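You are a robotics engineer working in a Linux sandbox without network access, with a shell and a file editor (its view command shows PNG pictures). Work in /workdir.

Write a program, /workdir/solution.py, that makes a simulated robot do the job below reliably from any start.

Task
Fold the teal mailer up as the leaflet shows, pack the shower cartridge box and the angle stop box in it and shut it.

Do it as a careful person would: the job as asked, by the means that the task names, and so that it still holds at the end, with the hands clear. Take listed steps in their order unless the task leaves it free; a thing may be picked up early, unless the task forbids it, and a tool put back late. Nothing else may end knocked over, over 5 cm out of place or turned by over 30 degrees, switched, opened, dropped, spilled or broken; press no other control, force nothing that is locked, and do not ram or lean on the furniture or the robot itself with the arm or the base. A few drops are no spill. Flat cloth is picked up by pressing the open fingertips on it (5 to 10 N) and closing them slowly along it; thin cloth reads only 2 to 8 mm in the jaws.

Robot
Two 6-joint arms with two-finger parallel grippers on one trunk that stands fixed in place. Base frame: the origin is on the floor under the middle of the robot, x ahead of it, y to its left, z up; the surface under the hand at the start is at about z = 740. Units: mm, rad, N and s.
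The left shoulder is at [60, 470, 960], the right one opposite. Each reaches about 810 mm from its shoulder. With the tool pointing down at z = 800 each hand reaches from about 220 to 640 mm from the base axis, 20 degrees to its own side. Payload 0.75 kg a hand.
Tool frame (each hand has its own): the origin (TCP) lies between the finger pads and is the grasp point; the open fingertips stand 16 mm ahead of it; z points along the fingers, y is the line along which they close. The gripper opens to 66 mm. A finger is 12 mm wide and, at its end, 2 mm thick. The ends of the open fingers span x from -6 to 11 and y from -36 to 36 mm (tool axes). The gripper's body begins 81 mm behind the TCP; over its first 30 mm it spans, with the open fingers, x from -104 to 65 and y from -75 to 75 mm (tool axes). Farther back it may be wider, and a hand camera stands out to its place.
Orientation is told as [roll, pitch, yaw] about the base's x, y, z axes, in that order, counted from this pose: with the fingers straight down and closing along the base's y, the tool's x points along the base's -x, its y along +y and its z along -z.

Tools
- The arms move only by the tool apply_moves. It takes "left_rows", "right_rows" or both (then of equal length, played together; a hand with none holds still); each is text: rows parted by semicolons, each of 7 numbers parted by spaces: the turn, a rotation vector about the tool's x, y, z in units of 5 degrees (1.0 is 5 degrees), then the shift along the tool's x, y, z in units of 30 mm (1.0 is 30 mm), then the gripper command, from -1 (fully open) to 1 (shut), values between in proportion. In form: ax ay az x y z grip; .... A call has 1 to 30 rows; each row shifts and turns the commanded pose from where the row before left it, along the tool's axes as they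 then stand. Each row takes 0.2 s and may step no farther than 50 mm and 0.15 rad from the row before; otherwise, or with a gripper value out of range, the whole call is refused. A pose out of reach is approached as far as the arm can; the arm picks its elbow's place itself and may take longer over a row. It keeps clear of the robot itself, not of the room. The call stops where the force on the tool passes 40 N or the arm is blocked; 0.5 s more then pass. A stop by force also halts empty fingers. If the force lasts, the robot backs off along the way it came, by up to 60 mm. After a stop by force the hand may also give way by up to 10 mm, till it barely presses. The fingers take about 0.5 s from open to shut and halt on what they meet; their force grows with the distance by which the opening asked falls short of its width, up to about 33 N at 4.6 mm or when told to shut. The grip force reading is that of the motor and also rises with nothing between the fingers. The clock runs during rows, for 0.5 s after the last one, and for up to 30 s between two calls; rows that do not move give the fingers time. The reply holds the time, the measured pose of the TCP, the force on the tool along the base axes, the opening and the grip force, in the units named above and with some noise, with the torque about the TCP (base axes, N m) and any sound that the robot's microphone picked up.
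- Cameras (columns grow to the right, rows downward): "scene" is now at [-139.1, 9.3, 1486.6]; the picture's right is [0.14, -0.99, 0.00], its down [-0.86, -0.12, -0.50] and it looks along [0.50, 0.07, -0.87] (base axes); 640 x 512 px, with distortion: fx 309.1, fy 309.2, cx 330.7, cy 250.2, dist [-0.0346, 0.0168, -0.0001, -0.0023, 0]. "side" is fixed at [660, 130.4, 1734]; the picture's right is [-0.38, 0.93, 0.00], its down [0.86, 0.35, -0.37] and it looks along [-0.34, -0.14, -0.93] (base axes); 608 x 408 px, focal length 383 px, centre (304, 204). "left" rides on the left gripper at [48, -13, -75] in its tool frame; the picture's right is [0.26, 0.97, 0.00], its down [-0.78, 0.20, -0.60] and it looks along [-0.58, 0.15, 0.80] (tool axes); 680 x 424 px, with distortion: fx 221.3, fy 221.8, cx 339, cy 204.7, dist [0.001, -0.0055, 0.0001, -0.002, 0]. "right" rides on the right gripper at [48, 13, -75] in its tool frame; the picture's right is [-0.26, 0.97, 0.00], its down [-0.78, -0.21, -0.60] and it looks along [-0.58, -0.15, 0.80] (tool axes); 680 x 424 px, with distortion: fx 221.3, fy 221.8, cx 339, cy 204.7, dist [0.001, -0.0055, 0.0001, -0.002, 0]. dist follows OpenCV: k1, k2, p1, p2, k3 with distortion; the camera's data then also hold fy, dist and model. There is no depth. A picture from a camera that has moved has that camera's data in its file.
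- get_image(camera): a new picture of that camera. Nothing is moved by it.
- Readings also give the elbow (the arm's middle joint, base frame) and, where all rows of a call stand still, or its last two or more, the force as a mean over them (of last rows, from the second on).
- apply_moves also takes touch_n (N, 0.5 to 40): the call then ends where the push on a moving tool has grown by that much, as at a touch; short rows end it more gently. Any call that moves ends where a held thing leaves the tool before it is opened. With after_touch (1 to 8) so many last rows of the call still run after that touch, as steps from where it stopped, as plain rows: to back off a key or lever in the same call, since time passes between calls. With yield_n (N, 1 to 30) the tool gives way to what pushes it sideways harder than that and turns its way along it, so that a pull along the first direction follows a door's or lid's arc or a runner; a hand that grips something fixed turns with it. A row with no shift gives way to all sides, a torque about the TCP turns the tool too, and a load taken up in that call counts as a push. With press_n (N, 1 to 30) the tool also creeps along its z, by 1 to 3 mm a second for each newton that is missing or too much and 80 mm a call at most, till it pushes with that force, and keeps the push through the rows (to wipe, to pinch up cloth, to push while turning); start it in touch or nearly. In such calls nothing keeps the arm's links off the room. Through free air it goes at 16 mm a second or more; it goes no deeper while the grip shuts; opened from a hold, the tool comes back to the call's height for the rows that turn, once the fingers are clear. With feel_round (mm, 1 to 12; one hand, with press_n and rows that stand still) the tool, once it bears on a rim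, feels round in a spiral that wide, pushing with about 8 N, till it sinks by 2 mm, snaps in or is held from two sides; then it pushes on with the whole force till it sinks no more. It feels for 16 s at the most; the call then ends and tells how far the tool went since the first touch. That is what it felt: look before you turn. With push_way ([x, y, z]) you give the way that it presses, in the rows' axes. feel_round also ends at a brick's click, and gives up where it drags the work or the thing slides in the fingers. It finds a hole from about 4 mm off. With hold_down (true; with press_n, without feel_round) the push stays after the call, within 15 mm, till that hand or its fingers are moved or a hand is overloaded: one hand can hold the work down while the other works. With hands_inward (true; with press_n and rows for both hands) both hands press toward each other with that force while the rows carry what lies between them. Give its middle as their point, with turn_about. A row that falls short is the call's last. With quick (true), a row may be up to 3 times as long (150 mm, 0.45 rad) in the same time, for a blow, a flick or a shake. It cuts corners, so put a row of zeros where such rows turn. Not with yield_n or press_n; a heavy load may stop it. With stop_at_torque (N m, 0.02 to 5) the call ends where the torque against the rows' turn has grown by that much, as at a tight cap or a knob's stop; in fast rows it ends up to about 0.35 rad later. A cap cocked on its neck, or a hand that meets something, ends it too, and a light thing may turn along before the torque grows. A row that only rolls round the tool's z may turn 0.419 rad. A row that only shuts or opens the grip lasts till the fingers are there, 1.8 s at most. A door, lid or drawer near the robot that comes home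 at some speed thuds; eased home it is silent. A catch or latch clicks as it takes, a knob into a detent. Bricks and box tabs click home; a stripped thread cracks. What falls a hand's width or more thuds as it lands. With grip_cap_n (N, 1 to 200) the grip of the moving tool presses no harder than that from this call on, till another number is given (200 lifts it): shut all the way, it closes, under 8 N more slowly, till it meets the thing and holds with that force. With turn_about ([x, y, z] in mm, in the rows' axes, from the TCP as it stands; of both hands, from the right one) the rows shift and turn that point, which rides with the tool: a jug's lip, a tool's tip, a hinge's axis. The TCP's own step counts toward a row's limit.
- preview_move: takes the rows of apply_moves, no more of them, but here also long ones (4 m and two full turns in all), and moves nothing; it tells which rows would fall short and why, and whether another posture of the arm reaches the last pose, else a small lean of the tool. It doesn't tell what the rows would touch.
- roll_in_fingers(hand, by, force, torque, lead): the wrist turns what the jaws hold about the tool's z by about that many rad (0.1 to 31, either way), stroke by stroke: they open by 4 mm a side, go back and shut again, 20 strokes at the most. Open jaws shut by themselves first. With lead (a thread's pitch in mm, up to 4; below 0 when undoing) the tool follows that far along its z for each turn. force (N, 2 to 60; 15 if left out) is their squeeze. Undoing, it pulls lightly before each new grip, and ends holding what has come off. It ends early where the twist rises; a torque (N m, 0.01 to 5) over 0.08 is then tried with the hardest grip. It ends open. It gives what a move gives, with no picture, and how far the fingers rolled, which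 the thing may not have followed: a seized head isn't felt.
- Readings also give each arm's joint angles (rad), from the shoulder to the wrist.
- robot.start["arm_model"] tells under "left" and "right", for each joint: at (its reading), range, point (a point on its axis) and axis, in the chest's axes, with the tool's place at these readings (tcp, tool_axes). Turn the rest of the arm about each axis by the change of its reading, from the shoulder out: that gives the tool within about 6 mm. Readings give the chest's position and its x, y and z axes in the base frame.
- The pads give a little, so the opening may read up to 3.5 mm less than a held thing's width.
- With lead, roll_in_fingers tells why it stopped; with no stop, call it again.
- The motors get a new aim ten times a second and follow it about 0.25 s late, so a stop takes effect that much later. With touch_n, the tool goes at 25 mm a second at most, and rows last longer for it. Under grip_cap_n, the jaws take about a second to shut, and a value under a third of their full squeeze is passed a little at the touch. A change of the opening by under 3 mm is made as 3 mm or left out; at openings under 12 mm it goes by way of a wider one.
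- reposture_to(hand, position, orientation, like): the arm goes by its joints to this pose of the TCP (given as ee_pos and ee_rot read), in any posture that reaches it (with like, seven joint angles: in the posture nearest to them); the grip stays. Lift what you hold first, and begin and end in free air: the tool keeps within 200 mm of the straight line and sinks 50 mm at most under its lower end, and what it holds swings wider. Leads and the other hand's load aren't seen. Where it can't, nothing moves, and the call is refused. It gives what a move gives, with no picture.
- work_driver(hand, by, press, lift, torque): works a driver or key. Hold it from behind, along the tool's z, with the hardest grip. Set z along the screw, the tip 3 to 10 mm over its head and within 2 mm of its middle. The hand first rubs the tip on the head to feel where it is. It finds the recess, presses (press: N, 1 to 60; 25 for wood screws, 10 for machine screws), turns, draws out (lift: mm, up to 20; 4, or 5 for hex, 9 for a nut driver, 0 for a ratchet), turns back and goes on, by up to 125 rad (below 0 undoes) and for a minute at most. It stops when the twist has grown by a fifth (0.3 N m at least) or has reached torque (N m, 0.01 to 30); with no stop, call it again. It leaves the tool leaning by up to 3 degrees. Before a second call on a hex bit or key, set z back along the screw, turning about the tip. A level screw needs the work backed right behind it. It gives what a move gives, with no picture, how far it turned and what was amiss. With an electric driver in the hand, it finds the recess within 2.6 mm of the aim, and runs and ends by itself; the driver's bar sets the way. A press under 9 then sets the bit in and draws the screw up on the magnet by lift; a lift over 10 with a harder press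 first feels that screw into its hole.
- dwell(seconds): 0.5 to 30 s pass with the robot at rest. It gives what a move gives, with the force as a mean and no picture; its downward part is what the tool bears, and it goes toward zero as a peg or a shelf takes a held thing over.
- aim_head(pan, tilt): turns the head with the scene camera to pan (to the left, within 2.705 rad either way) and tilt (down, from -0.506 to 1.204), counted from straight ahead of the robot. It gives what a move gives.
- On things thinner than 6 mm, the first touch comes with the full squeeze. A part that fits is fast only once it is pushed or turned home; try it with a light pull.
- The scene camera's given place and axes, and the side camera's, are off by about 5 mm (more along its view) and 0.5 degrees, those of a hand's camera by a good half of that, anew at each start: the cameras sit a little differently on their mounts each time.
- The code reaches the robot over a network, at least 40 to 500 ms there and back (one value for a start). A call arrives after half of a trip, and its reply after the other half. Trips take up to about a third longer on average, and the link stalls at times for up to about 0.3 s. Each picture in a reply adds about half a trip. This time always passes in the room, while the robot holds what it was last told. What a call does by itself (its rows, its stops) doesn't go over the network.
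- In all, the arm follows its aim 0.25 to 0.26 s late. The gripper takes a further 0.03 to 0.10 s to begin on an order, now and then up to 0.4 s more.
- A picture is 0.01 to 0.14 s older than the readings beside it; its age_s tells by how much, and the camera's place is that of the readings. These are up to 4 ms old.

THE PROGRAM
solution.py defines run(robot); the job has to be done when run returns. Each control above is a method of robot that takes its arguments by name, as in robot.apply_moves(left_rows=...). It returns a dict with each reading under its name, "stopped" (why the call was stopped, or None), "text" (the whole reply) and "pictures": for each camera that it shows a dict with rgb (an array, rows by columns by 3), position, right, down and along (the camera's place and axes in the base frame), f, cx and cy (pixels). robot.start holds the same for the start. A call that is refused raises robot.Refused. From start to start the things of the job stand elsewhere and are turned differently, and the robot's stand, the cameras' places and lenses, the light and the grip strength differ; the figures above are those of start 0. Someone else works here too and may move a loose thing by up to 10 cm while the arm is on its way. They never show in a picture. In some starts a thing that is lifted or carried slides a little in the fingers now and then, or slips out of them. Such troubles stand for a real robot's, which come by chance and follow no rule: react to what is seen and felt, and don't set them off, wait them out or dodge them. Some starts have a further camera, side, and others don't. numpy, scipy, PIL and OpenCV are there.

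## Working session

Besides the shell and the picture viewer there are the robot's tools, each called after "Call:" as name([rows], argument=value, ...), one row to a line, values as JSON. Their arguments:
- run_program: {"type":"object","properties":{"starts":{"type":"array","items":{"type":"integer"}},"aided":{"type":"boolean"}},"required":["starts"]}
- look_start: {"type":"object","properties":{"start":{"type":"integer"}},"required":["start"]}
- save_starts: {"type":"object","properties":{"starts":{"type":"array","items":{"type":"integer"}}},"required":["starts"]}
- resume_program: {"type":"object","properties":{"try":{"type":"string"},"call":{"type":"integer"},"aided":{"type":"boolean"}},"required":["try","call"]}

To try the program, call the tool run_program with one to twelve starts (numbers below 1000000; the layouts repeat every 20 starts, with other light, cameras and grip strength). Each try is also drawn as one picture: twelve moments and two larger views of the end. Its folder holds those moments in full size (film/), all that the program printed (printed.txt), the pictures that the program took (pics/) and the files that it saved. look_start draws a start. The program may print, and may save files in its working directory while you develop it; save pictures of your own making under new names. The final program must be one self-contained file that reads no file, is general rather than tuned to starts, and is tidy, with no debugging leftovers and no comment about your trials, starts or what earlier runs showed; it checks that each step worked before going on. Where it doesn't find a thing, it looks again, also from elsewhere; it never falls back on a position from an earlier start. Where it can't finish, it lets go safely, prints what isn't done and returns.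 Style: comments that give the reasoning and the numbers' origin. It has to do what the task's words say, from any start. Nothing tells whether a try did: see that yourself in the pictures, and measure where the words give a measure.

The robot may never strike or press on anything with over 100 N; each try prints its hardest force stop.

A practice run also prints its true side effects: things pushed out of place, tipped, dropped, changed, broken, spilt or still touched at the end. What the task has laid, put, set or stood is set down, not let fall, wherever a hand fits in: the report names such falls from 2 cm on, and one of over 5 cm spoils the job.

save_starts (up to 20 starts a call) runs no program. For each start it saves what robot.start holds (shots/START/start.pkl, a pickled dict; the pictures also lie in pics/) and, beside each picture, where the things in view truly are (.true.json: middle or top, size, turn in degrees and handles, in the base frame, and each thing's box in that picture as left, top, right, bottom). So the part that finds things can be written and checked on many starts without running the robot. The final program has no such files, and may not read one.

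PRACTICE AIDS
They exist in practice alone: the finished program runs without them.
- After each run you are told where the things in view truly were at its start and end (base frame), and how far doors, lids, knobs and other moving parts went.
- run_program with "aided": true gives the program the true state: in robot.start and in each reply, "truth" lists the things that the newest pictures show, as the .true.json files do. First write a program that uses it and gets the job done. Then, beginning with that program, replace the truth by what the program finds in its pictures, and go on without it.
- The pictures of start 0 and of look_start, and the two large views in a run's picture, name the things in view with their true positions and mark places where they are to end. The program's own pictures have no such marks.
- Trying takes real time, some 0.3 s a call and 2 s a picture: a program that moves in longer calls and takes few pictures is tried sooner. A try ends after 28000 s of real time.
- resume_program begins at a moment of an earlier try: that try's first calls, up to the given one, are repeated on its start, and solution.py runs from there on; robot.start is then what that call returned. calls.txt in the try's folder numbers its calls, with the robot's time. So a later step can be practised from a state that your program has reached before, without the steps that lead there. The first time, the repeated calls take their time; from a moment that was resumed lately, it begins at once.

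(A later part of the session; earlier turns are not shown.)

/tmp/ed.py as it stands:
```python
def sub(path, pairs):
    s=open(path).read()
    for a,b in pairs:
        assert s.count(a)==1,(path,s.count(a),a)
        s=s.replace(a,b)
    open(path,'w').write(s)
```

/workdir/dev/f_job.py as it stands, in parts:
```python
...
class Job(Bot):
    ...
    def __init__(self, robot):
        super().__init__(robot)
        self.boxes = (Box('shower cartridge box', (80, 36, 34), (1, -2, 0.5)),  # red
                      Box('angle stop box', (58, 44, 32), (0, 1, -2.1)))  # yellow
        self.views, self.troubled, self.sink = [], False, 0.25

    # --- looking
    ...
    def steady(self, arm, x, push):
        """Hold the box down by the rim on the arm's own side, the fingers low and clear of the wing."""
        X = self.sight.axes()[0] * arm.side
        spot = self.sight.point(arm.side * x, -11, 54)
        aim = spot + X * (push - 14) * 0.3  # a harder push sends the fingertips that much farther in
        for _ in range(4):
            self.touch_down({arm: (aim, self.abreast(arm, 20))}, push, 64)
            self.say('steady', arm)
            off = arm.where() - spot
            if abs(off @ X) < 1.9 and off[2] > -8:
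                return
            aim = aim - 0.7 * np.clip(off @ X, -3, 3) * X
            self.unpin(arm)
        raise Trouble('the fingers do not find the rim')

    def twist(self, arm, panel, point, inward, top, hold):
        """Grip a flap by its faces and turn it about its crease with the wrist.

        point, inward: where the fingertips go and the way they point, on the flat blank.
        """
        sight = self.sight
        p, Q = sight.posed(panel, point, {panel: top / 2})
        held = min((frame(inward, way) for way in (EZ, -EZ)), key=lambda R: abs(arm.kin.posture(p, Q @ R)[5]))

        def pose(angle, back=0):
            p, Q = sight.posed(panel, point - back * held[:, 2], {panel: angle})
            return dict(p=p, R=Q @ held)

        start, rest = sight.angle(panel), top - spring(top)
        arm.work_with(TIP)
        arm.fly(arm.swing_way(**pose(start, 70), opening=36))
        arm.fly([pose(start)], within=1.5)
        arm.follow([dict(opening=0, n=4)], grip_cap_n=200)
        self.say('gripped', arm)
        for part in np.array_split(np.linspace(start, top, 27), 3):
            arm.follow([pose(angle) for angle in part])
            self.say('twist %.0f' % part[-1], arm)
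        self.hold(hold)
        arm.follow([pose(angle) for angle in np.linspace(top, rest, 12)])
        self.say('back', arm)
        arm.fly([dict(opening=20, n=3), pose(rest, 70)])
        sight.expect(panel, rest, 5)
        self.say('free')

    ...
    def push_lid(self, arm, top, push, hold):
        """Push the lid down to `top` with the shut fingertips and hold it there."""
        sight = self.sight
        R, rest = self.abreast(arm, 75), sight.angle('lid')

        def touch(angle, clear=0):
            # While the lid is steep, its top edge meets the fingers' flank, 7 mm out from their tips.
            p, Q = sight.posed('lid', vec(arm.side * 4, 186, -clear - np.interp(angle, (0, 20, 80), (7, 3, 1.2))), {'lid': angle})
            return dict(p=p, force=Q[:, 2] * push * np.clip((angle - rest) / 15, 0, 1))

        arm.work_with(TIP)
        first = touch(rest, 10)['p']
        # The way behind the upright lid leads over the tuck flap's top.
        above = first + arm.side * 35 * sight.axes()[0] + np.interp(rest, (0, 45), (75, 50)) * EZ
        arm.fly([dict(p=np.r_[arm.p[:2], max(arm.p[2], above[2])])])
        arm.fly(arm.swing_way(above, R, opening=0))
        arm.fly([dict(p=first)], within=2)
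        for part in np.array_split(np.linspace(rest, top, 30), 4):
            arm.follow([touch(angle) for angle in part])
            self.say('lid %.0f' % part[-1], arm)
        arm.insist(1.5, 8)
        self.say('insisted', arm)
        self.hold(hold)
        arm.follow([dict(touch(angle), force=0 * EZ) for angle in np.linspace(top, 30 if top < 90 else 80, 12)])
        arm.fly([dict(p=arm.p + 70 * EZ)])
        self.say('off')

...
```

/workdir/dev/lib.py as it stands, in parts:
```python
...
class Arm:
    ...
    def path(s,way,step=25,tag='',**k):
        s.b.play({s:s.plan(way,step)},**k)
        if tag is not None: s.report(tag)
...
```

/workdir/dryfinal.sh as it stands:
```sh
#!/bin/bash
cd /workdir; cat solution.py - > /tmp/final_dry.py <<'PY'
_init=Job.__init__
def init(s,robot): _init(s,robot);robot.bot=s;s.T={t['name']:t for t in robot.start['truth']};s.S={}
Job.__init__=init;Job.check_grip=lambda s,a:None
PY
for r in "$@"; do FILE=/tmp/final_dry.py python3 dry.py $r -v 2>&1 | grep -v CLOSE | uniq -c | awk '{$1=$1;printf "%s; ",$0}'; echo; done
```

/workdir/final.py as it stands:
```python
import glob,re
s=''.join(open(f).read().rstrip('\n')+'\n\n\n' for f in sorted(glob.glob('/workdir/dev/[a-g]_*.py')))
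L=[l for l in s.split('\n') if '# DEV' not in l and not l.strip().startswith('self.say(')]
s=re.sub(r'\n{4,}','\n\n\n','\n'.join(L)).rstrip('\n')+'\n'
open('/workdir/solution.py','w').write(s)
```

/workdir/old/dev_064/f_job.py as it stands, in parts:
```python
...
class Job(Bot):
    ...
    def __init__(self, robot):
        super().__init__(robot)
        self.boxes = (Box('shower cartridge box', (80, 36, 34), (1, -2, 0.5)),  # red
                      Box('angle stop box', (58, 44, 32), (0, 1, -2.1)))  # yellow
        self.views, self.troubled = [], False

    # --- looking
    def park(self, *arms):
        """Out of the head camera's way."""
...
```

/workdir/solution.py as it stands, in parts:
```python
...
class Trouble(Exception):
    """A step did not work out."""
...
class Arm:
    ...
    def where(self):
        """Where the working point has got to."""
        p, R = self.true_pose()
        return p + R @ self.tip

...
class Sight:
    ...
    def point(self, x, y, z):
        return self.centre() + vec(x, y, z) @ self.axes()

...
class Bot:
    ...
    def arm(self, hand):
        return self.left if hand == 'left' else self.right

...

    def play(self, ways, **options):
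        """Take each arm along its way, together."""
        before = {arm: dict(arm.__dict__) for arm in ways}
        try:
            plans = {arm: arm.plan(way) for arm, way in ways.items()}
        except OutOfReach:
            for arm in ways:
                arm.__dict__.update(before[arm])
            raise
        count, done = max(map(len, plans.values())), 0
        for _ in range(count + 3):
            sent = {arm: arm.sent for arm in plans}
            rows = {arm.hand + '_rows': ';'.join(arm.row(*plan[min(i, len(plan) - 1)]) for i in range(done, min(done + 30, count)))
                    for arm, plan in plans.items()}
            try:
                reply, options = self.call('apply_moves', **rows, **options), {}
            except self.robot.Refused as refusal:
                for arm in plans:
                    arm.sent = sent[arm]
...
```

View /workdir/pics/s.png

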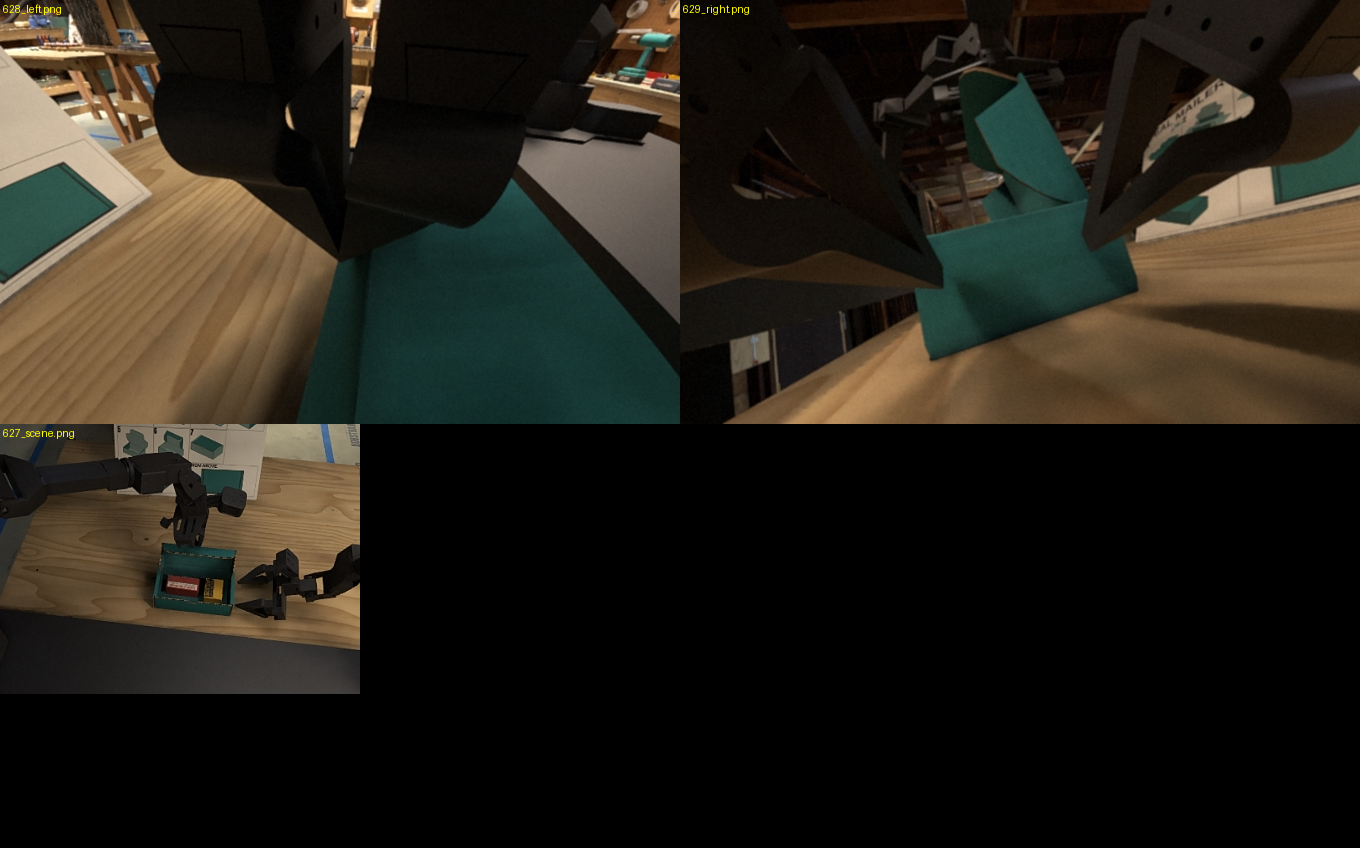

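```bash
cd /workdir && cat > /tmp/e71.py <<'EOF'
import sys; sys.path.insert(0,'/tmp')
from ed import sub
sub('dev/f_job.py',[
("""        spot = self.sight.point(arm.side * x, -11, 54)
        aim = spot + X * (push - 14) * 0.3  # a harder push sends the fingertips that much farther in
        for _ in range(4):
""","""        aim = spot = self.sight.point(arm.side * (x - self.inset), -11, 54)
        for _ in range(6):
"""),
("""            if abs(off @ X) < 1.9 and off[2] > -8:
                return
""","""            if -1.9 < off @ X < 1.5 and off[2] > -8:  # the rim is 10 mm wide, and slippery near its outer edge
                self.on_rim = arm
                return
"""),
("""    def twist(self, arm, panel,""","""    def play(self, ways, **options):
        \"\"\"A hand that has slipped off the rim sinks by some 30 mm. The work then ends, lest it shove the box about.\"\"\"
        holder, self.on_rim = self.on_rim, None
        super().play(ways, **options)
        if holder and holder not in ways:
            if holder.where()[2] < holder.p[2] - 12:
                self.inset = min(self.inset + 0.8, 1.6)
                raise Trouble('the holding fingers have slipped off the rim')
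            self.on_rim = holder

    def twist(self, arm, panel,"""),
("""        self.views, self.troubled, self.sink = [], False, 0.25
""","""        self.views, self.troubled = [], False
        self.on_rim = None  # the arm that holds the box down by its rim
        self.sink, self.inset = 0.25, 0  # aims that go by feel: see pinch_front and play
"""),
("""        for part in np.array_split(np.linspace(rest, top, 30), 4):""","""        for part in np.array_split(np.linspace(rest, top, 30), 6):"""),
])
EOF
python3 /tmp/e71.py; grep -n "steady(" dev/f_job.py; python3 final.py; diff old/final_065.py solution.py; ./dryfinal.sh 3 13 | cut -c1-2000 | sed 's/.*packing the shower/... packing the shower/'
```

```text
729:    def steady(self, arm, x, push):
1016:            self.steady(holder, x, push)
950c950,952
<         self.views, self.troubled, self.sink = [], False, 0.25
---
>         self.views, self.troubled = [], False
>         self.on_rim = None  # the arm that holds the box down by its rim
>         self.sink, self.inset = 0.25, 0  # aims that go by feel: see pinch_front and play
1590,1592c1592,1593
<         spot = self.sight.point(arm.side * x, -11, 54)
<         aim = spot + X * (push - 14) * 0.3  # a harder push sends the fingertips that much farther in
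<         for _ in range(4):
---
>         aim = spot = self.sight.point(arm.side * (x - self.inset), -11, 54)
>         for _ in range(6):
1595c1596,1597
<             if abs(off @ X) < 1.9 and off[2] > -8:
---
>             if -1.9 < off @ X < 1.5 and off[2] > -8:  # the rim is 10 mm wide, and slippery near its outer edge
>                 self.on_rim = arm
1600a1603,1612
>     def play(self, ways, **options):
>         """A hand that has slipped off the rim sinks by some 30 mm. The work then ends, lest it shove the box about."""
>         holder, self.on_rim = self.on_rim, None
>         super().play(ways, **options)
>         if holder and holder not in ways:
>             if holder.where()[2] < holder.p[2] - 12:
>                 self.inset = min(self.inset + 0.8, 1.6)
>                 raise Trouble('the holding fingers have slipped off the rim')
>             self.on_rim = holder
> 
1654c1666
<         for part in np.array_split(np.linspace(rest, top, 30), 4):
---
>         for part in np.array_split(np.linspace(rest, top, 30), 6):
... packing the shower cartridge box; 1 packing the angle stop box; 1 folding the right wing; 1 folding the left wing; 3 tucking the lid in; 1 pressing the lid home; 1 Done: the mailer is folded, packed and shut.; 1 dry ok []; 
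... packing the shower cartridge box; 1 packing the angle stop box; 1 folding the right wing; 1 folding the left wing; 3 tucking the lid in; 1 pressing the lid home; 1 Done: the mailer is folded, packed and shut.; 1 dry ok []; 
```

```bash
cd /workdir && sed -i 's/self.inset = min(self.inset + 0.8, 1.6)$/self.inset = min(self.inset + 0.8, 1.6)  # farther in next time, though still clear of the wing/' dev/f_job.py && python3 final.py && python3 -m py_compile solution.py && grep -n "self.inset" solution.py && grep -c "DEV\|self.say" solution.py; cp solution.py old/final_067.py; cp -r dev old/dev_067
```

```text
952:        self.sink, self.inset = 0.25, 0  # aims that go by feel: see pinch_front and play
1592:        aim = spot = self.sight.point(arm.side * (x - self.inset), -11, 54)
1609:                self.inset = min(self.inset + 0.8, 1.6)  # farther in next time, though still clear of the wing
0
```

Call:
run_program(starts=[3001,3004,3005,3009,3010,3012,3013,3014,3015,3017,3018,3019])

```text
start 3001: the program ran to its end; ended at 1811 s after 675 calls; force stops 0; side effects: none; picture: runs/067_start3001/film.png
truly, at the start (base frame, mm): teal mailer middle [416.0, -28.0, 741.0], turned -24.0 degrees; shower cartridge box middle [460.0, 250.0, 757.0], turned -22.0 degrees; teal mailer inside top [417.0, -24.0, 743.0], turned -24.0 degrees; angle stop box middle [311.0, -308.0, 756.0], turned 32.0 degrees; teal mailer left lid wing middle [385.0, 153.0, 741.0], turned to 0.0 degrees (shut 90.0, open 0.0); teal mailer left back ear middle [343.0, 86.0, 741.0], turned to 0.0 degrees (shut 90.0, open 0.0); teal mailer lid middle [477.0, 112.0, 741.0], turned to -0.0 degrees (shut 90.0, open 0.0); teal mailer back wall middle [447.0, 43.0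, 741.0], turned to -0.0 degrees (shut 90.0, open 0.0); teal mailer tuck flap middle [506.0, 177.0, 741.0], turned to -0.0 degrees (shut 90.0, open 0.0); teal mailer left outer wall middle [307.0, 20.0, 741.0], turned to -0.0 degrees (shut 90.0, open 0.0); teal mailer left wall top middle [280.0, 31.0, 741.0], turned to -0.0 degrees (shut 90.0, open 0.0); teal mailer left inner wall middle [254.0, 42.0, 741.0], turned to -0.0 degrees (shut 90.0, open 0.0); teal mailer front wall middle [385.0, -98.0, 741.0], turned to 0.0 degrees (shut 90.0, open 0.0); teal mailer left front ear middle [283.0, -52.0, 741.0], turned to -0.0 degrees (shut 90.0, open 0.0); teal mailer right lid wing middle [569.0, 72.0, 741.0], turned to 0.0 degrees (shut 90.0, open 0.0); teal mailer right back ear middle [549.0, -4.0, 741.0], turned to 0.0 degrees (shut 90.0, open 0.0)
truly, at the end (base frame, mm): teal mailer middle [354.0, -6.0, 742.0], turned -88.0 degrees; teal mailer inside top [358.0, -6.0, 743.0], turned -88.0 degrees; angle stop box middle [352.0, -52.0, 759.0], turned -178.0 degrees; turned post middle [430.0, -685.0, 805.0], turned -90.0 degrees; ball finial middle [310.0, -690.0, 762.0], turned -90.0 degrees; teal mailer right wall top middle [358.0, -96.0, 792.0], turned to 95.0 degrees (shut 90.0, open 0.0); teal mailer left wall top middle [350.0, 84.0, 792.0], turned to 94.8 degrees (shut 90.0, open 0.0); teal mailer right outer wall middle [358.0, -99.0, 767.0], turned to 89.5 degrees (shut 90.0, open 0.0); teal mailer right front ear middle [328.0, -97.0, 766.0], turned to 89.4 degrees (shut 90.0, open 0.0); teal mailer right inner wall middle [358.0, -92.0, 767.0], turned to 84.2 degrees (shut 90.0, open 0.0); teal mailer right lid wing middle [358.0, -87.0, 772.0],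 turned to 91.1 degrees (shut 90.0, open 0.0); teal mailer right back ear middle [387.0, -95.0, 765.0], turned to 89.4 degrees (shut 90.0, open 0.0); teal mailer left outer wall middle [350.0, 88.0, 767.0], turned to 89.5 degrees (shut 90.0, open 0.0); teal mailer left front ear middle [321.0, 83.0, 766.0], turned to 89.4 degrees (shut 90.0, open 0.0); teal mailer left back ear middle [379.0, 86.0, 765.0], turned to 89.4 degrees (shut 90.0, open 0.0); teal mailer left inner wall middle [350.0, 81.0, 767.0], turned to 84.4 degrees (shut 90.0, open 0.0)
truly, parts that move: teal mailer left lid wing turns from 90 (shut) to 0 (open) degrees: 0 at the start, 0 to 153.4 on the way, 90.1 at the end; teal mailer left back ear turns from 90 (shut) to 0 (open) degrees: 0 at the start, -12 to 139.1 on the way, 89.4 at the end; teal mailer lid turns from 90 (shut) to 0 (open) degrees: -0 at the start, -6 to 91.2 on the way, 91.2 at the end; teal mailer back wall turns from 90 (shut) to 0 (open) degrees: -0 at the start, -0 to 92.5 on the way, 91.3 at the end; teal mailer tuck flap turns from 90 (shut) to 0 (open) degrees: -0 at the start, -18.9 to 118.4 on the way, 88.3 at the end; teal mailer left outer wall turns from 90 (shut) to 0 (open) degrees: -0 at the start, -0.1 to 90.5 on the way, 89.5 at the end; teal mailer left wall top turns from 90 (shut) to 0 (open) degrees: -0 at the start, -0 to 98.2 on the way, 94.8 at the end; teal mailer left inner wall turns from 90 (shut) to 0 (open) degrees: -0 at the start, -0 to 109.9 on the way, 84.4 at the end
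putting the shower cartridge box aside
putting the angle stop box aside
placing the blank
placing the blank
placing the blank
lifting the front wall
lifting the front wall
lifting the front wall
raising the front wall
lifting the back wall
raising the back wall
folding the right ears in
folding the left ears in
lifting the edge of the right side
raising the right outer wall
rolling the right inner wall in
lifting the edge of the left side
raising the left outer wall
rolling the left inner wall in
packing the shower cartridge box
packing the angle stop box
folding the right wing
folding the left wing
tucking the lid in
tucking the lid in
tucking the lid in
pressing the lid home
Done: the mailer is folded, packed and shut.

start 3004: the program ran to its end; ended at 1869 s after 648 calls; force stops 0; side effects: none; picture: runs/067_start3004/film.png
truly, at the start (base frame, mm): teal mailer middle [424.0, -47.0, 741.0], turned -151.0 degrees; shower cartridge box middle [475.0, 375.0, 757.0], turned -70.0 degrees; teal mailer inside top [426.0, -51.0, 743.0], turned -151.0 degrees; angle stop box middle [242.0, -294.0, 756.0], turned -167.0 degrees; teal mailer right lid wing middle [409.0, -230.0, 741.0], turned to 0.0 degrees (shut 90.0, open 0.0); teal mailer right back ear middle [361.0, -167.0, 741.0], turned to 0.0 degrees (shut 90.0, open 0.0); teal mailer lid middle [497.0, -181.0, 741.0], turned to -0.0 degrees (shut 90.0, open 0.0); teal mailer back wall middle [461.0, -115.0, 741.0], turned to -0.0 degrees (shut 90.0, open 0.0); teal mailer tuck flap middle [531.0, -244.0, 741.0], turned to -0.0 degrees (shut 90.0, open 0.0); teal mailer right outer wall middle [319.0, -104.0, 741.0], turned to -0.0 degrees (shut 90.0, open 0.0); teal mailer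 right wall top middle [294.0, -118.0, 741.0], turned to -0.0 degrees (shut 90.0, open 0.0); teal mailer right inner wall middle [269.0, -131.0, 741.0], turned to 0.0 degrees (shut 90.0, open 0.0); teal mailer right front ear middle [289.0, -34.0, 741.0], turned to -0.0 degrees (shut 90.0, open 0.0); teal mailer left lid wing middle [585.0, -134.0, 741.0], turned to 0.0 degrees (shut 90.0, open 0.0); teal mailer front wall middle [387.0, 20.0, 741.0], turned to 0.0 degrees (shut 90.0, open 0.0); teal mailer left back ear middle [558.0, -60.0, 741.0], turned to 0.0 degrees (shut 90.0, open 0.0)
truly, at the end (base frame, mm): teal mailer middle [348.0, -11.0, 741.0], turned -91.0 degrees; shower cartridge box middle [353.0, 15.0, 760.0], turned -93.0 degrees; teal mailer inside top [352.0, -11.0, 743.0], turned -91.0 degrees; angle stop box middle [339.0, -58.0, 759.0], turned -1.0 degrees; turned post middle [380.0, -635.0, 805.0], turned -90.0 degrees; ball finial middle [260.0, -640.0, 762.0], turned -90.0 degrees; turned post middle [340.0, -705.0, 805.0], turned -90.0 degrees; teal mailer right wall top middle [347.0, -101.0, 792.0], turned to 94.9 degrees (shut 90.0, open 0.0); teal mailer right outer wall middle [347.0, -105.0, 767.0], turned to 89.5 degrees (shut 90.0, open 0.0); teal mailer right front ear middle [318.0, -101.0, 766.0], turned to 89.4 degrees (shut 90.0, open 0.0); teal mailer right inner wall middle [347.0, -98.0, 767.0], turned to 84.3 degrees (shut 90.0, open 0.0); teal mailer right back ear middle [376.0, -102.0, 765.0], turned to 89.4 degrees (shut 90.0, open 0.0); teal mailer left wall top middle [349.0, 79.0, 792.0], turned to 94.8 degrees (shut 90.0, open 0.0); teal mailer right lid wing middle [348.0, -93.0, 772.0], turned to 91.1 degrees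 (shut 90.0, open 0.0); teal mailer left outer wall middle [349.0, 82.0, 767.0], turned to 89.5 degrees (shut 90.0, open 0.0); teal mailer left front ear middle [320.0, 79.0, 766.0], turned to 89.4 degrees (shut 90.0, open 0.0)
truly, parts that move: teal mailer right lid wing turns from 90 (shut) to 0 (open) degrees: 0 at the start, 0 to 152.3 on the way, 91.1 at the end; teal mailer right back ear turns from 90 (shut) to 0 (open) degrees: 0 at the start, -0.8 to 147.7 on the way, 89.4 at the end; teal mailer lid turns from 90 (shut) to 0 (open) degrees: -0 at the start, -5.4 to 91.5 on the way, 91.5 at the end; teal mailer back wall turns from 90 (shut) to 0 (open) degrees: -0 at the start, -0 to 91.5 on the way, 91.1 at the end; teal mailer tuck flap turns from 90 (shut) to 0 (open) degrees: -0 at the start, -18.3 to 115.9 on the way, 88 at the end; teal mailer right outer wall turns from 90 (shut) to 0 (open) degrees: -0 at the start, -0.2 to 94.4 on the way, 89.5 at the end; teal mailer right wall top turns from 90 (shut) to 0 (open) degrees: -0 at the start, -0.1 to 98.3 on the way, 94.9 at the end; teal mailer right inner wall turns from 90 (shut) to 0 (open) degrees: 0 at the start, 0 to 110 on the way, 84.3 at the end
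putting the shower cartridge box aside
putting the angle stop box aside
placing the blank
placing the blank
placing the blank
lifting the front wall
lifting the front wall
raising the front wall
lifting the back wall
raising the back wall
raising the back wall: the right hand cannot reach [338. -66. 803.]
raising the back wall
putting the mailer back
folding the right ears in
folding the left ears in
lifting the edge of the right side
raising the right outer wall
rolling the right inner wall in
lifting the edge of the left side
raising the left outer wall
rolling the left inner wall in
packing the shower cartridge box
packing the angle stop box
folding the right wing
folding the left wing
tucking the lid in
tucking the lid in
tucking the lid in
pressing the lid home
Done: the mailer is folded, packed and shut.

start 3005: the program ran to its end; ended at 1679 s after 630 calls; force stops 0; side effects: none; picture: runs/067_start3005/film.png
truly, at the start (base frame, mm): teal mailer middle [402.0, -22.0, 741.0], turned -88.0 degrees; shower cartridge box middle [488.0, 238.0, 757.0], turned -36.0 degrees; teal mailer inside top [406.0, -22.0, 743.0], turned -88.0 degrees; angle stop box middle [405.0, -358.0, 756.0], turned 173.0 degrees; teal mailer right inner wall middle [407.0, -198.0, 741.0], turned to 0.0 degrees (shut 90.0, open 0.0); teal mailer left front ear middle [323.0, 88.0, 741.0], turned to -0.0 degrees (shut 90.0, open 0.0); teal mailer right wall top middle [406.0, -170.0, 741.0], turned to -0.0 degrees (shut 90.0, open 0.0); teal mailer left outer wall middle [398.0, 97.0, 741.0], turned to -0.0 degrees (shut 90.0, open 0.0); teal mailer left wall top middle [398.0, 126.0, 741.0], turned to -0.0 degrees (shut 90.0, open 0.0); teal mailer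 left inner wall middle [397.0, 154.0, 741.0], turned to 0.0 degrees (shut 90.0, open 0.0); teal mailer right outer wall middle [405.0, -141.0, 741.0], turned to -0.0 degrees (shut 90.0, open 0.0); teal mailer right back ear middle [481.0, -132.0, 741.0], turned to 0.0 degrees (shut 90.0, open 0.0); teal mailer front wall middle [325.0, -24.0, 741.0], turned to 0.0 degrees (shut 90.0, open 0.0); teal mailer left back ear middle [474.0, 92.0, 741.0], turned to 0.0 degrees (shut 90.0, open 0.0); teal mailer right front ear middle [330.0, -137.0, 741.0], turned to -0.0 degrees (shut 90.0, open 0.0); teal mailer right lid wing middle [558.0, -118.0, 741.0], turned to 0.0 degrees (shut 90.0, open 0.0)
truly, at the end (base frame, mm): teal mailer middle [345.0, -13.0, 741.0], turned -89.0 degrees; shower cartridge box middle [351.0, 21.0, 760.0], turned -90.0 degrees; teal mailer inside top [349.0, -13.0, 743.0], turned -89.0 degrees; angle stop box middle [347.0, -59.0, 759.0], turned 180.0 degrees; turned post middle [430.0, -635.0, 805.0], turned -90.0 degrees; ball finial middle [310.0, -640.0, 762.0], turned -90.0 degrees; turned post middle [390.0, -705.0, 805.0], turned -90.0 degrees; teal mailer right wall top middle [347.0, -104.0, 792.0], turned to 94.0 degrees (shut 90.0, open 0.0); teal mailer right outer wall middle [347.0, -107.0, 767.0], turned to 89.5 degrees (shut 90.0, open 0.0); teal mailer right front ear middle [317.0, -104.0, 766.0], turned to 89.4 degrees (shut 90.0, open 0.0); teal mailer right inner wall middle [347.0, -100.0, 767.0], turned to 85.1 degrees (shut 90.0, open 0.0); teal mailer right back ear middle [375.0, -103.0, 765.0], turned to 89.4 degrees (shut 90.0, open 0.0); teal mailer right lid wing middle [347.0, -95.0, 772.0], turned to 90.4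 degrees (shut 90.0, open 0.0); teal mailer left wall top middle [344.0, 77.0, 792.0], turned to 94.8 degrees (shut 90.0, open 0.0); teal mailer left outer wall middle [344.0, 80.0, 767.0], turned to 89.5 degrees (shut 90.0, open 0.0); teal mailer left front ear middle [315.0, 76.0, 766.0], turned to 89.4 degrees (shut 90.0, open 0.0)
truly, parts that move: teal mailer right inner wall turns from 90 (shut) to 0 (open) degrees: 0 at the start, 0 to 109 on the way, 85.1 at the end; teal mailer left front ear turns from 90 (shut) to 0 (open) degrees: -0 at the start, -1 to 148.8 on the way, 89.4 at the end; teal mailer right wall top turns from 90 (shut) to 0 (open) degrees: -0 at the start, -0 to 98.1 on the way, 94 at the end; teal mailer left outer wall turns from 90 (shut) to 0 (open) degrees: -0 at the start, -0.1 to 90.5 on the way, 89.5 at the end; teal mailer left wall top turns from 90 (shut) to 0 (open) degrees: -0 at the start, -0 to 98.5 on the way, 94.8 at the end; teal mailer left inner wall turns from 90 (shut) to 0 (open) degrees: 0 at the start, 0 to 108 on the way, 84.4 at the end; teal mailer right outer wall turns from 90 (shut) to 0 (open) degrees: -0 at the start, -0.1 to 93.5 on the way, 89.5 at the end; teal mailer right back ear turns from 90 (shut) to 0 (open) degrees: 0 at the start, -2.2 to 142.1 on the way, 89.4 at the end
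putting the shower cartridge box aside
putting the angle stop box aside
placing the blank
lifting the front wall
lifting the front wall
raising the front wall
lifting the back wall
raising the back wall
folding the right ears in
putting the mailer back
folding the left ears in
lifting the edge of the right side
raising the right outer wall
rolling the right inner wall in
lifting the edge of the left side
raising the left outer wall
rolling the left inner wall in
packing the shower cartridge box
packing the angle stop box
packing the angle stop box: stopped in row 6 (right hand): the held thing left the tool; the commanded pose is now the measured one
packing the angle stop box
folding the right wing
folding the left wing
tucking the lid in
tucking the lid in
tucking the lid in
pressing the lid home
Done: the mailer is folded, packed and shut.

start 3009: the program ran to its end; ended at 1740 s after 677 calls; force stops 0; side effects: none; picture: runs/067_start3009/film.png
truly, at the start (base frame, mm): teal mailer middle [375.0, -78.0, 741.0], turned 18.0 degrees; shower cartridge box middle [335.0, 304.0, 757.0], turned -24.0 degrees; teal mailer inside top [374.0, -74.0, 743.0], turned 18.0 degrees; angle stop box middle [380.0, -305.0, 756.0], turned 60.0 degrees; teal mailer lid middle [328.0, 67.0, 741.0], turned to -0.0 degrees (shut 90.0, open 0.0); teal mailer tuck flap middle [306.0, 135.0, 741.0], turned to -0.0 degrees (shut 90.0, open 0.0); teal mailer right lid wing middle [423.0, 99.0, 741.0], turned to 0.0 degrees (shut 90.0, open 0.0); teal mailer back wall middle [351.0, -5.0, 741.0], turned to -0.0 degrees (shut 90.0, open 0.0); teal mailer front wall middle [399.0, -151.0, 741.0], turned to 0.0 degrees (shut 90.0, open 0.0); teal mailer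 left lid wing middle [232.0, 37.0, 741.0], turned to 0.0 degrees (shut 90.0, open 0.0); teal mailer right back ear middle [458.0, 29.0, 741.0], turned to 0.0 degrees (shut 90.0, open 0.0); teal mailer right front ear middle [505.0, -115.0, 741.0], turned to -0.0 degrees (shut 90.0, open 0.0); teal mailer left front ear middle [292.0, -185.0, 741.0], turned to -0.0 degrees (shut 90.0, open 0.0); teal mailer left back ear middle [245.0, -41.0, 741.0], turned to 0.0 degrees (shut 90.0, open 0.0); teal mailer right outer wall middle [488.0, -41.0, 741.0], turned to -0.0 degrees (shut 90.0, open 0.0); leaflet middle [739.0, -151.0, 873.0], turned -89.0 degrees
truly, at the end (base frame, mm): teal mailer middle [352.0, -11.0, 741.0], turned -89.0 degrees; shower cartridge box middle [361.0, 27.0, 760.0], turned -91.0 degrees; teal mailer inside top [356.0, -11.0, 743.0], turned -89.0 degrees; angle stop box middle [354.0, -55.0, 759.0], turned -180.0 degrees; turned post middle [380.0, -685.0, 805.0], turned -90.0 degrees; teal mailer right wall top middle [353.0, -101.0, 792.0], turned to 94.9 degrees (shut 90.0, open 0.0); ball finial middle [260.0, -690.0, 762.0], turned -90.0 degrees; teal mailer right outer wall middle [353.0, -105.0, 767.0], turned to 89.5 degrees (shut 90.0, open 0.0); teal mailer right front ear middle [324.0, -102.0, 766.0], turned to 89.4 degrees (shut 90.0, open 0.0); teal mailer right inner wall middle [353.0, -97.0, 767.0], turned to 84.3 degrees (shut 90.0, open 0.0); teal mailer right lid wing middle [354.0, -93.0, 772.0], turned to 90.8 degrees (shut 90.0, open 0.0); teal mailer right back ear middle [382.0, -101.0, 765.0], turned to 89.4 degrees (shut 90.0, open 0.0); teal mailer left wall top middle [350.0, 79.0, 792.0], turned to 94.8 degrees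 (shut 90.0, open 0.0); teal mailer left outer wall middle [350.0, 82.0, 767.0], turned to 89.5 degrees (shut 90.0, open 0.0); teal mailer left front ear middle [321.0, 79.0, 766.0], turned to 89.4 degrees (shut 90.0, open 0.0); teal mailer left inner wall middle [350.0, 75.0, 767.0], turned to 84.4 degrees (shut 90.0, open 0.0)
truly, parts that move: teal mailer lid turns from 90 (shut) to 0 (open) degrees: -0 at the start, -5.9 to 91.5 on the way, 91.5 at the end; teal mailer tuck flap turns from 90 (shut) to 0 (open) degrees: -0 at the start, -18 to 117.3 on the way, 88 at the end; teal mailer right lid wing turns from 90 (shut) to 0 (open) degrees: 0 at the start, 0 to 151.7 on the way, 90.8 at the end; teal mailer back wall turns from 90 (shut) to 0 (open) degrees: -0 at the start, -0 to 91.5 on the way, 91.2 at the end; teal mailer front wall turns from 90 (shut) to 0 (open) degrees: 0 at the start, 0 to 136.6 on the way, 89.3 at the end; teal mailer left lid wing turns from 90 (shut) to 0 (open) degrees: 0 at the start, -0.4 to 152.6 on the way, 90.5 at the end; teal mailer right back ear turns from 90 (shut) to 0 (open) degrees: 0 at the start, 0 to 148.1 on the way, 89.4 at the end; teal mailer right front ear turns from 90 (shut) to 0 (open) degrees: -0 at the start, -4.3 to 145.2 on the way, 89.4 at the end
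putting the shower cartridge box aside
putting the angle stop box aside
placing the blank
placing the blank
placing the blank
lifting the front wall
lifting the front wall
raising the front wall
lifting the back wall
raising the back wall
folding the right ears in
putting the mailer back
folding the left ears in
lifting the edge of the right side
raising the right outer wall
rolling the right inner wall in
lifting the edge of the left side
lifting the edge of the left side
raising the left outer wall
rolling the left inner wall in
packing the shower cartridge box
packing the angle stop box
folding the right wing
folding the left wing
tucking the lid in
tucking the lid in
tucking the lid in: the fingers do not find the rim
tucking the lid in
tucking the lid in
pressing the lid home
Done: the mailer is folded, packed and shut.

start 3010: the program ran to its end; ended at 1855 s after 615 calls; force stops 0; side effects: none; picture: runs/067_start3010/film.png
truly, at the start (base frame, mm): teal mailer middle [417.0, -20.0, 741.0], turned -149.0 degrees; shower cartridge box middle [569.0, 288.0, 757.0], turned -104.0 degrees; teal mailer inside top [420.0, -24.0, 743.0], turned -149.0 degrees; angle stop box middle [447.0, -310.0, 756.0], turned 75.0 degrees; teal mailer right back ear middle [361.0, -143.0, 741.0], turned to 0.0 degrees (shut 90.0, open 0.0); teal mailer right outer wall middle [316.0, -82.0, 741.0], turned to -0.0 degrees (shut 90.0, open 0.0); teal mailer right wall top middle [291.0, -97.0, 741.0], turned to 0.0 degrees (shut 90.0, open 0.0); teal mailer right inner wall middle [267.0, -112.0, 741.0], turned to 0.0 degrees (shut 90.0, open 0.0); teal mailer right lid wing middle [412.0, -203.0, 741.0], turned to 0.0 degrees (shut 90.0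, open 0.0); teal mailer right front ear middle [282.0, -14.0, 741.0], turned to -0.0 degrees (shut 90.0, open 0.0); teal mailer back wall middle [458.0, -86.0, 741.0], turned to -0.0 degrees (shut 90.0, open 0.0); teal mailer lid middle [497.0, -150.0, 741.0], turned to -0.0 degrees (shut 90.0, open 0.0); teal mailer front wall middle [378.0, 45.0, 741.0], turned to 0.0 degrees (shut 90.0, open 0.0); teal mailer tuck flap middle [534.0, -212.0, 741.0], turned to -0.0 degrees (shut 90.0, open 0.0); teal mailer left back ear middle [553.0, -26.0, 741.0], turned to 0.0 degrees (shut 90.0, open 0.0); teal mailer left outer wall middle [519.0, 42.0, 741.0], turned to -0.0 degrees (shut 90.0, open 0.0)
truly, at the end (base frame, mm): teal mailer middle [363.0, -2.0, 741.0], turned -94.0 degrees; shower cartridge box middle [371.0, 28.0, 760.0], turned -96.0 degrees; teal mailer inside top [367.0, -2.0, 743.0], turned -94.0 degrees; angle stop box middle [361.0, -47.0, 759.0], turned 174.0 degrees; turned post middle [430.0, -635.0, 805.0], turned -90.0 degrees; ball finial middle [310.0, -640.0, 762.0], turned -90.0 degrees; turned post middle [390.0, -705.0, 805.0], turned -90.0 degrees; teal mailer right wall top middle [356.0, -92.0, 792.0], turned to 94.9 degrees (shut 90.0, open 0.0); teal mailer right outer wall middle [356.0, -95.0, 767.0], turned to 89.5 degrees (shut 90.0, open 0.0); teal mailer left wall top middle [371.0, 88.0, 792.0], turned to 94.8 degrees (shut 90.0, open 0.0); teal mailer right back ear middle [385.0, -94.0, 765.0], turned to 89.4 degrees (shut 90.0, open 0.0); teal mailer right front ear middle [327.0, -89.0, 766.0], turned to 89.4 degrees (shut 90.0, open 0.0); teal mailer right inner wall middle [357.0, -88.0, 767.0], turned to 84.3 degrees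 (shut 90.0, open 0.0); teal mailer right lid wing middle [358.0, -83.0, 772.0], turned to 91.4 degrees (shut 90.0, open 0.0); teal mailer left front ear middle [341.0, 90.0, 766.0], turned to 89.4 degrees (shut 90.0, open 0.0); teal mailer left outer wall middle [371.0, 92.0, 767.0], turned to 89.5 degrees (shut 90.0, open 0.0)
truly, parts that move: teal mailer right back ear turns from 90 (shut) to 0 (open) degrees: 0 at the start, -1.3 to 147.2 on the way, 89.4 at the end; teal mailer right outer wall turns from 90 (shut) to 0 (open) degrees: -0 at the start, -0.1 to 94.9 on the way, 89.5 at the end; teal mailer right wall top turns from 90 (shut) to 0 (open) degrees: 0 at the start, 0 to 99 on the way, 94.9 at the end; teal mailer right inner wall turns from 90 (shut) to 0 (open) degrees: 0 at the start, 0 to 110.9 on the way, 84.3 at the end; teal mailer right lid wing turns from 90 (shut) to 0 (open) degrees: 0 at the start, -0.2 to 152.6 on the way, 91.4 at the end; teal mailer right front ear turns from 90 (shut) to 0 (open) degrees: -0 at the start, -3.4 to 151.4 on the way, 89.4 at the end; teal mailer back wall turns from 90 (shut) to 0 (open) degrees: -0 at the start, -0 to 91.5 on the way, 91.1 at the end; teal mailer lid turns from 90 (shut) to 0 (open) degrees: -0 at the start, -7 to 91.5 on the way, 91.5 at the end
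putting the shower cartridge box aside
putting the angle stop box aside
placing the blank
placing the blank
placing the blank
lifting the front wall
lifting the front wall
raising the front wall
lifting the back wall
raising the back wall
folding the right ears in
folding the left ears in
lifting the edge of the right side
raising the right outer wall
rolling the right inner wall in
lifting the edge of the left side
raising the left outer wall
rolling the left inner wall in
packing the shower cartridge box
packing the angle stop box
folding the right wing
folding the left wing
tucking the lid in
tucking the lid in
tucking the lid in
pressing the lid home
Done: the mailer is folded, packed and shut.

start 3012: the program ran to its end; ended at 1758 s after 614 calls; force stops 0; side effects: none; picture: runs/067_start3012/film.png
truly, at the start (base frame, mm): teal mailer middle [430.0, -68.0, 741.0], turned -148.0 degrees; shower cartridge box middle [384.0, 278.0, 757.0], turned 46.0 degrees; teal mailer inside top [432.0, -71.0, 743.0], turned -148.0 degrees; angle stop box middle [424.0, -353.0, 756.0], turned 31.0 degrees; teal mailer right back ear middle [376.0, -192.0, 741.0], turned to 0.0 degrees (shut 90.0, open 0.0); teal mailer right lid wing middle [428.0, -251.0, 741.0], turned to 0.0 degrees (shut 90.0, open 0.0); teal mailer right wall top middle [305.0, -147.0, 741.0], turned to -0.0 degrees (shut 90.0, open 0.0); teal mailer right inner wall middle [282.0, -162.0, 741.0], turned to 0.0 degrees (shut 90.0, open 0.0); teal mailer right outer wall middle [330.0, -132.0, 741.0], turned to -0.0 degrees (shut 90.0, open 0.0); teal mailer back wall middle [472.0, -133.0, 741.0], turned to -0.0 degrees (shut 90.0, open 0.0); teal mailer front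 wall middle [389.0, -3.0, 741.0], turned to 0.0 degrees (shut 90.0, open 0.0); teal mailer lid middle [512.0, -196.0, 741.0], turned to -0.0 degrees (shut 90.0, open 0.0); teal mailer right front ear middle [295.0, -64.0, 741.0], turned to -0.0 degrees (shut 90.0, open 0.0); teal mailer left front ear middle [484.0, 56.0, 741.0], turned to -0.0 degrees (shut 90.0, open 0.0); teal mailer tuck flap middle [550.0, -257.0, 741.0], turned to -0.0 degrees (shut 90.0, open 0.0); teal mailer left outer wall middle [530.0, -4.0, 741.0], turned to -0.0 degrees (shut 90.0, open 0.0)
truly, at the end (base frame, mm): teal mailer middle [356.0, -7.0, 742.0], turned -90.0 degrees; shower cartridge box middle [361.0, 24.0, 760.0], turned -92.0 degrees; teal mailer inside top [360.0, -7.0, 743.0], turned -90.0 degrees; angle stop box middle [355.0, -53.0, 759.0], turned -180.0 degrees; teal mailer right wall top middle [356.0, -98.0, 792.0], turned to 94.9 degrees (shut 90.0, open 0.0); teal mailer left wall top middle [357.0, 83.0, 792.0], turned to 94.8 degrees (shut 90.0, open 0.0); teal mailer right outer wall middle [356.0, -101.0, 767.0], turned to 89.5 degrees (shut 90.0, open 0.0); teal mailer right front ear middle [326.0, -97.0, 766.0], turned to 89.4 degrees (shut 90.0, open 0.0); teal mailer right inner wall middle [356.0, -94.0, 767.0], turned to 84.2 degrees (shut 90.0, open 0.0); teal mailer left outer wall middle [357.0, 86.0, 767.0], turned to 89.5 degrees (shut 90.0, open 0.0); teal mailer right back ear middle [384.0, -98.0, 765.0], turned to 89.4 degrees (shut 90.0, open 0.0); teal mailer right lid wing middle [356.0, -89.0, 772.0], turned to 90.8 degrees (shut 90.0, open 0.0); teal mailer left front ear middle [327.0, 83.0, 766.0], turned to 89.4 degrees (shut 90.0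, open 0.0); teal mailer left inner wall middle [357.0, 79.0, 767.0], turned to 84.4 degrees (shut 90.0, open 0.0); teal mailer left back ear middle [385.0, 83.0, 765.0], turned to 89.4 degrees (shut 90.0, open 0.0); teal mailer left lid wing middle [357.0, 74.0, 772.0], turned to 90.9 degrees (shut 90.0, open 0.0)
truly, parts that move: teal mailer right back ear turns from 90 (shut) to 0 (open) degrees: 0 at the start, -1.3 to 146.8 on the way, 89.4 at the end; teal mailer right lid wing turns from 90 (shut) to 0 (open) degrees: 0 at the start, 0 to 151.7 on the way, 90.8 at the end; teal mailer right wall top turns from 90 (shut) to 0 (open) degrees: -0 at the start, -0 to 98.3 on the way, 94.9 at the end; teal mailer right inner wall turns from 90 (shut) to 0 (open) degrees: 0 at the start, 0 to 110.3 on the way, 84.2 at the end; teal mailer right outer wall turns from 90 (shut) to 0 (open) degrees: -0 at the start, -0.1 to 94.3 on the way, 89.5 at the end; teal mailer back wall turns from 90 (shut) to 0 (open) degrees: -0 at the start, -0 to 91.5 on the way, 91.2 at the end; teal mailer front wall turns from 90 (shut) to 0 (open) degrees: 0 at the start, 0 to 135.4 on the way, 89.2 at the end; teal mailer lid turns from 90 (shut) to 0 (open) degrees: -0 at the start, -6.1 to 91.5 on the way, 91.5 at the end
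putting the shower cartridge box aside
putting the angle stop box aside
placing the blank
placing the blank
placing the blank
lifting the front wall
lifting the front wall
raising the front wall
lifting the back wall
raising the back wall
folding the right ears in
folding the left ears in
lifting the edge of the right side
raising the right outer wall
rolling the right inner wall in
lifting the edge of the left side
raising the left outer wall
rolling the left inner wall in
packing the shower cartridge box
packing the angle stop box
folding the right wing
folding the left wing
tucking the lid in
tucking the lid in
tucking the lid in
pressing the lid home
Done: the mailer is folded, packed and shut.

start 3013: the program ran to its end; ended at 1846 s after 660 calls; force stops 0; side effects: none; picture: runs/067_start3013/film.png
truly, at the start (base frame, mm): teal mailer middle [390.0, 57.0, 741.0], turned 153.0 degrees; shower cartridge box middle [488.0, 237.0, 757.0], turned 171.0 degrees; teal mailer inside top [388.0, 53.0, 743.0], turned 153.0 degrees; angle stop box middle [576.0, -293.0, 756.0], turned 42.0 degrees; teal mailer right outer wall middle [285.0, 112.0, 741.0], turned to -0.0 degrees (shut 90.0, open 0.0); teal mailer right front ear middle [325.0, 176.0, 741.0], turned to -0.0 degrees (shut 90.0, open 0.0); teal mailer right wall top middle [259.0, 125.0, 741.0], turned to -0.0 degrees (shut 90.0, open 0.0); teal mailer lid middle [320.0, -78.0, 741.0], turned to -0.0 degrees (shut 90.0, open 0.0); teal mailer tuck flap middle [287.0, -142.0, 741.0], turned to -0.0 degrees (shut 90.0, open 0.0); teal mailer right inner wall middle [234.0, 138.0, 741.0], turned to 0.0 degrees (shut 90.0, open 0.0); teal mailer left lid wing middle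 [408.0, -125.0, 741.0], turned to 0.0 degrees (shut 90.0, open 0.0); teal mailer front wall middle [425.0, 125.0, 741.0], turned to 0.0 degrees (shut 90.0, open 0.0); teal mailer right back ear middle [256.0, 42.0, 741.0], turned to 0.0 degrees (shut 90.0, open 0.0); teal mailer back wall middle [355.0, -12.0, 741.0], turned to -0.0 degrees (shut 90.0, open 0.0); teal mailer left back ear middle [455.0, -62.0, 741.0], turned to 0.0 degrees (shut 90.0, open 0.0); teal mailer right lid wing middle [230.0, -33.0, 741.0], turned to 0.0 degrees (shut 90.0, open 0.0)
truly, at the end (base frame, mm): teal mailer middle [349.0, -10.0, 741.0], turned -93.0 degrees; teal mailer inside top [353.0, -10.0, 743.0], turned -93.0 degrees; angle stop box middle [347.0, -55.0, 759.0], turned 177.0 degrees; turned post middle [380.0, -635.0, 805.0], turned -90.0 degrees; ball finial middle [260.0, -640.0, 762.0], turned -90.0 degrees; turned post middle [340.0, -705.0, 805.0], turned -90.0 degrees; teal mailer right wall top middle [344.0, -100.0, 792.0], turned to 94.3 degrees (shut 90.0, open 0.0); teal mailer right outer wall middle [344.0, -103.0, 767.0], turned to 89.5 degrees (shut 90.0, open 0.0); teal mailer right back ear middle [372.0, -101.0, 765.0], turned to 89.4 degrees (shut 90.0, open 0.0); teal mailer right inner wall middle [344.0, -96.0, 767.0], turned to 84.8 degrees (shut 90.0, open 0.0); teal mailer right front ear middle [314.0, -98.0, 766.0], turned to 89.4 degrees (shut 90.0, open 0.0); teal mailer right lid wing middle [345.0, -92.0, 772.0], turned to 90.2 degrees (shut 90.0, open 0.0); teal mailer left wall top middle [354.0, 80.0, 792.0], turned to 94.8 degrees (shut 90.0, open 0.0); teal mailer left outer wall middle [354.0, 84.0, 767.0], turned to 89.5 degrees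 (shut 90.0, open 0.0); teal mailer left front ear middle [324.0, 82.0, 766.0], turned to 89.4 degrees (shut 90.0, open 0.0); teal mailer left inner wall middle [353.0, 77.0, 767.0], turned to 84.4 degrees (shut 90.0, open 0.0)
truly, parts that move: teal mailer right outer wall turns from 90 (shut) to 0 (open) degrees: -0 at the start, -0.1 to 93.2 on the way, 89.5 at the end; teal mailer right front ear turns from 90 (shut) to 0 (open) degrees: -0 at the start, -5.2 to 147.9 on the way, 89.4 at the end; teal mailer right wall top turns from 90 (shut) to 0 (open) degrees: -0 at the start, -0.1 to 98.2 on the way, 94.3 at the end; teal mailer lid turns from 90 (shut) to 0 (open) degrees: -0 at the start, -5.4 to 91.3 on the way, 91.3 at the end; teal mailer tuck flap turns from 90 (shut) to 0 (open) degrees: -0 at the start, -18.4 to 113.1 on the way, 88.2 at the end; teal mailer right inner wall turns from 90 (shut) to 0 (open) degrees: 0 at the start, 0 to 108.1 on the way, 84.8 at the end; teal mailer left lid wing turns from 90 (shut) to 0 (open) degrees: 0 at the start, 0 to 153.1 on the way, 90.1 at the end; teal mailer front wall turns from 90 (shut) to 0 (open) degrees: 0 at the start, 0 to 137.1 on the way, 89.1 at the end
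putting the shower cartridge box aside
putting the angle stop box aside
placing the blank
placing the blank
placing the blank
placing the blank
placing the blank
lifting the front wall
lifting the front wall
raising the front wall
lifting the back wall
raising the back wall
folding the right ears in
folding the left ears in
lifting the edge of the right side
raising the right outer wall
rolling the right inner wall in
lifting the edge of the left side
raising the left outer wall
rolling the left inner wall in
packing the shower cartridge box
packing the angle stop box
folding the right wing
folding the left wing
tucking the lid in
tucking the lid in
tucking the lid in
pressing the lid home
Done: the mailer is folded, packed and shut.

start 3014: the program ran to its end; ended at 1708 s after 652 calls; force stops 0; side effects: none; picture: runs/067_start3014/film.png
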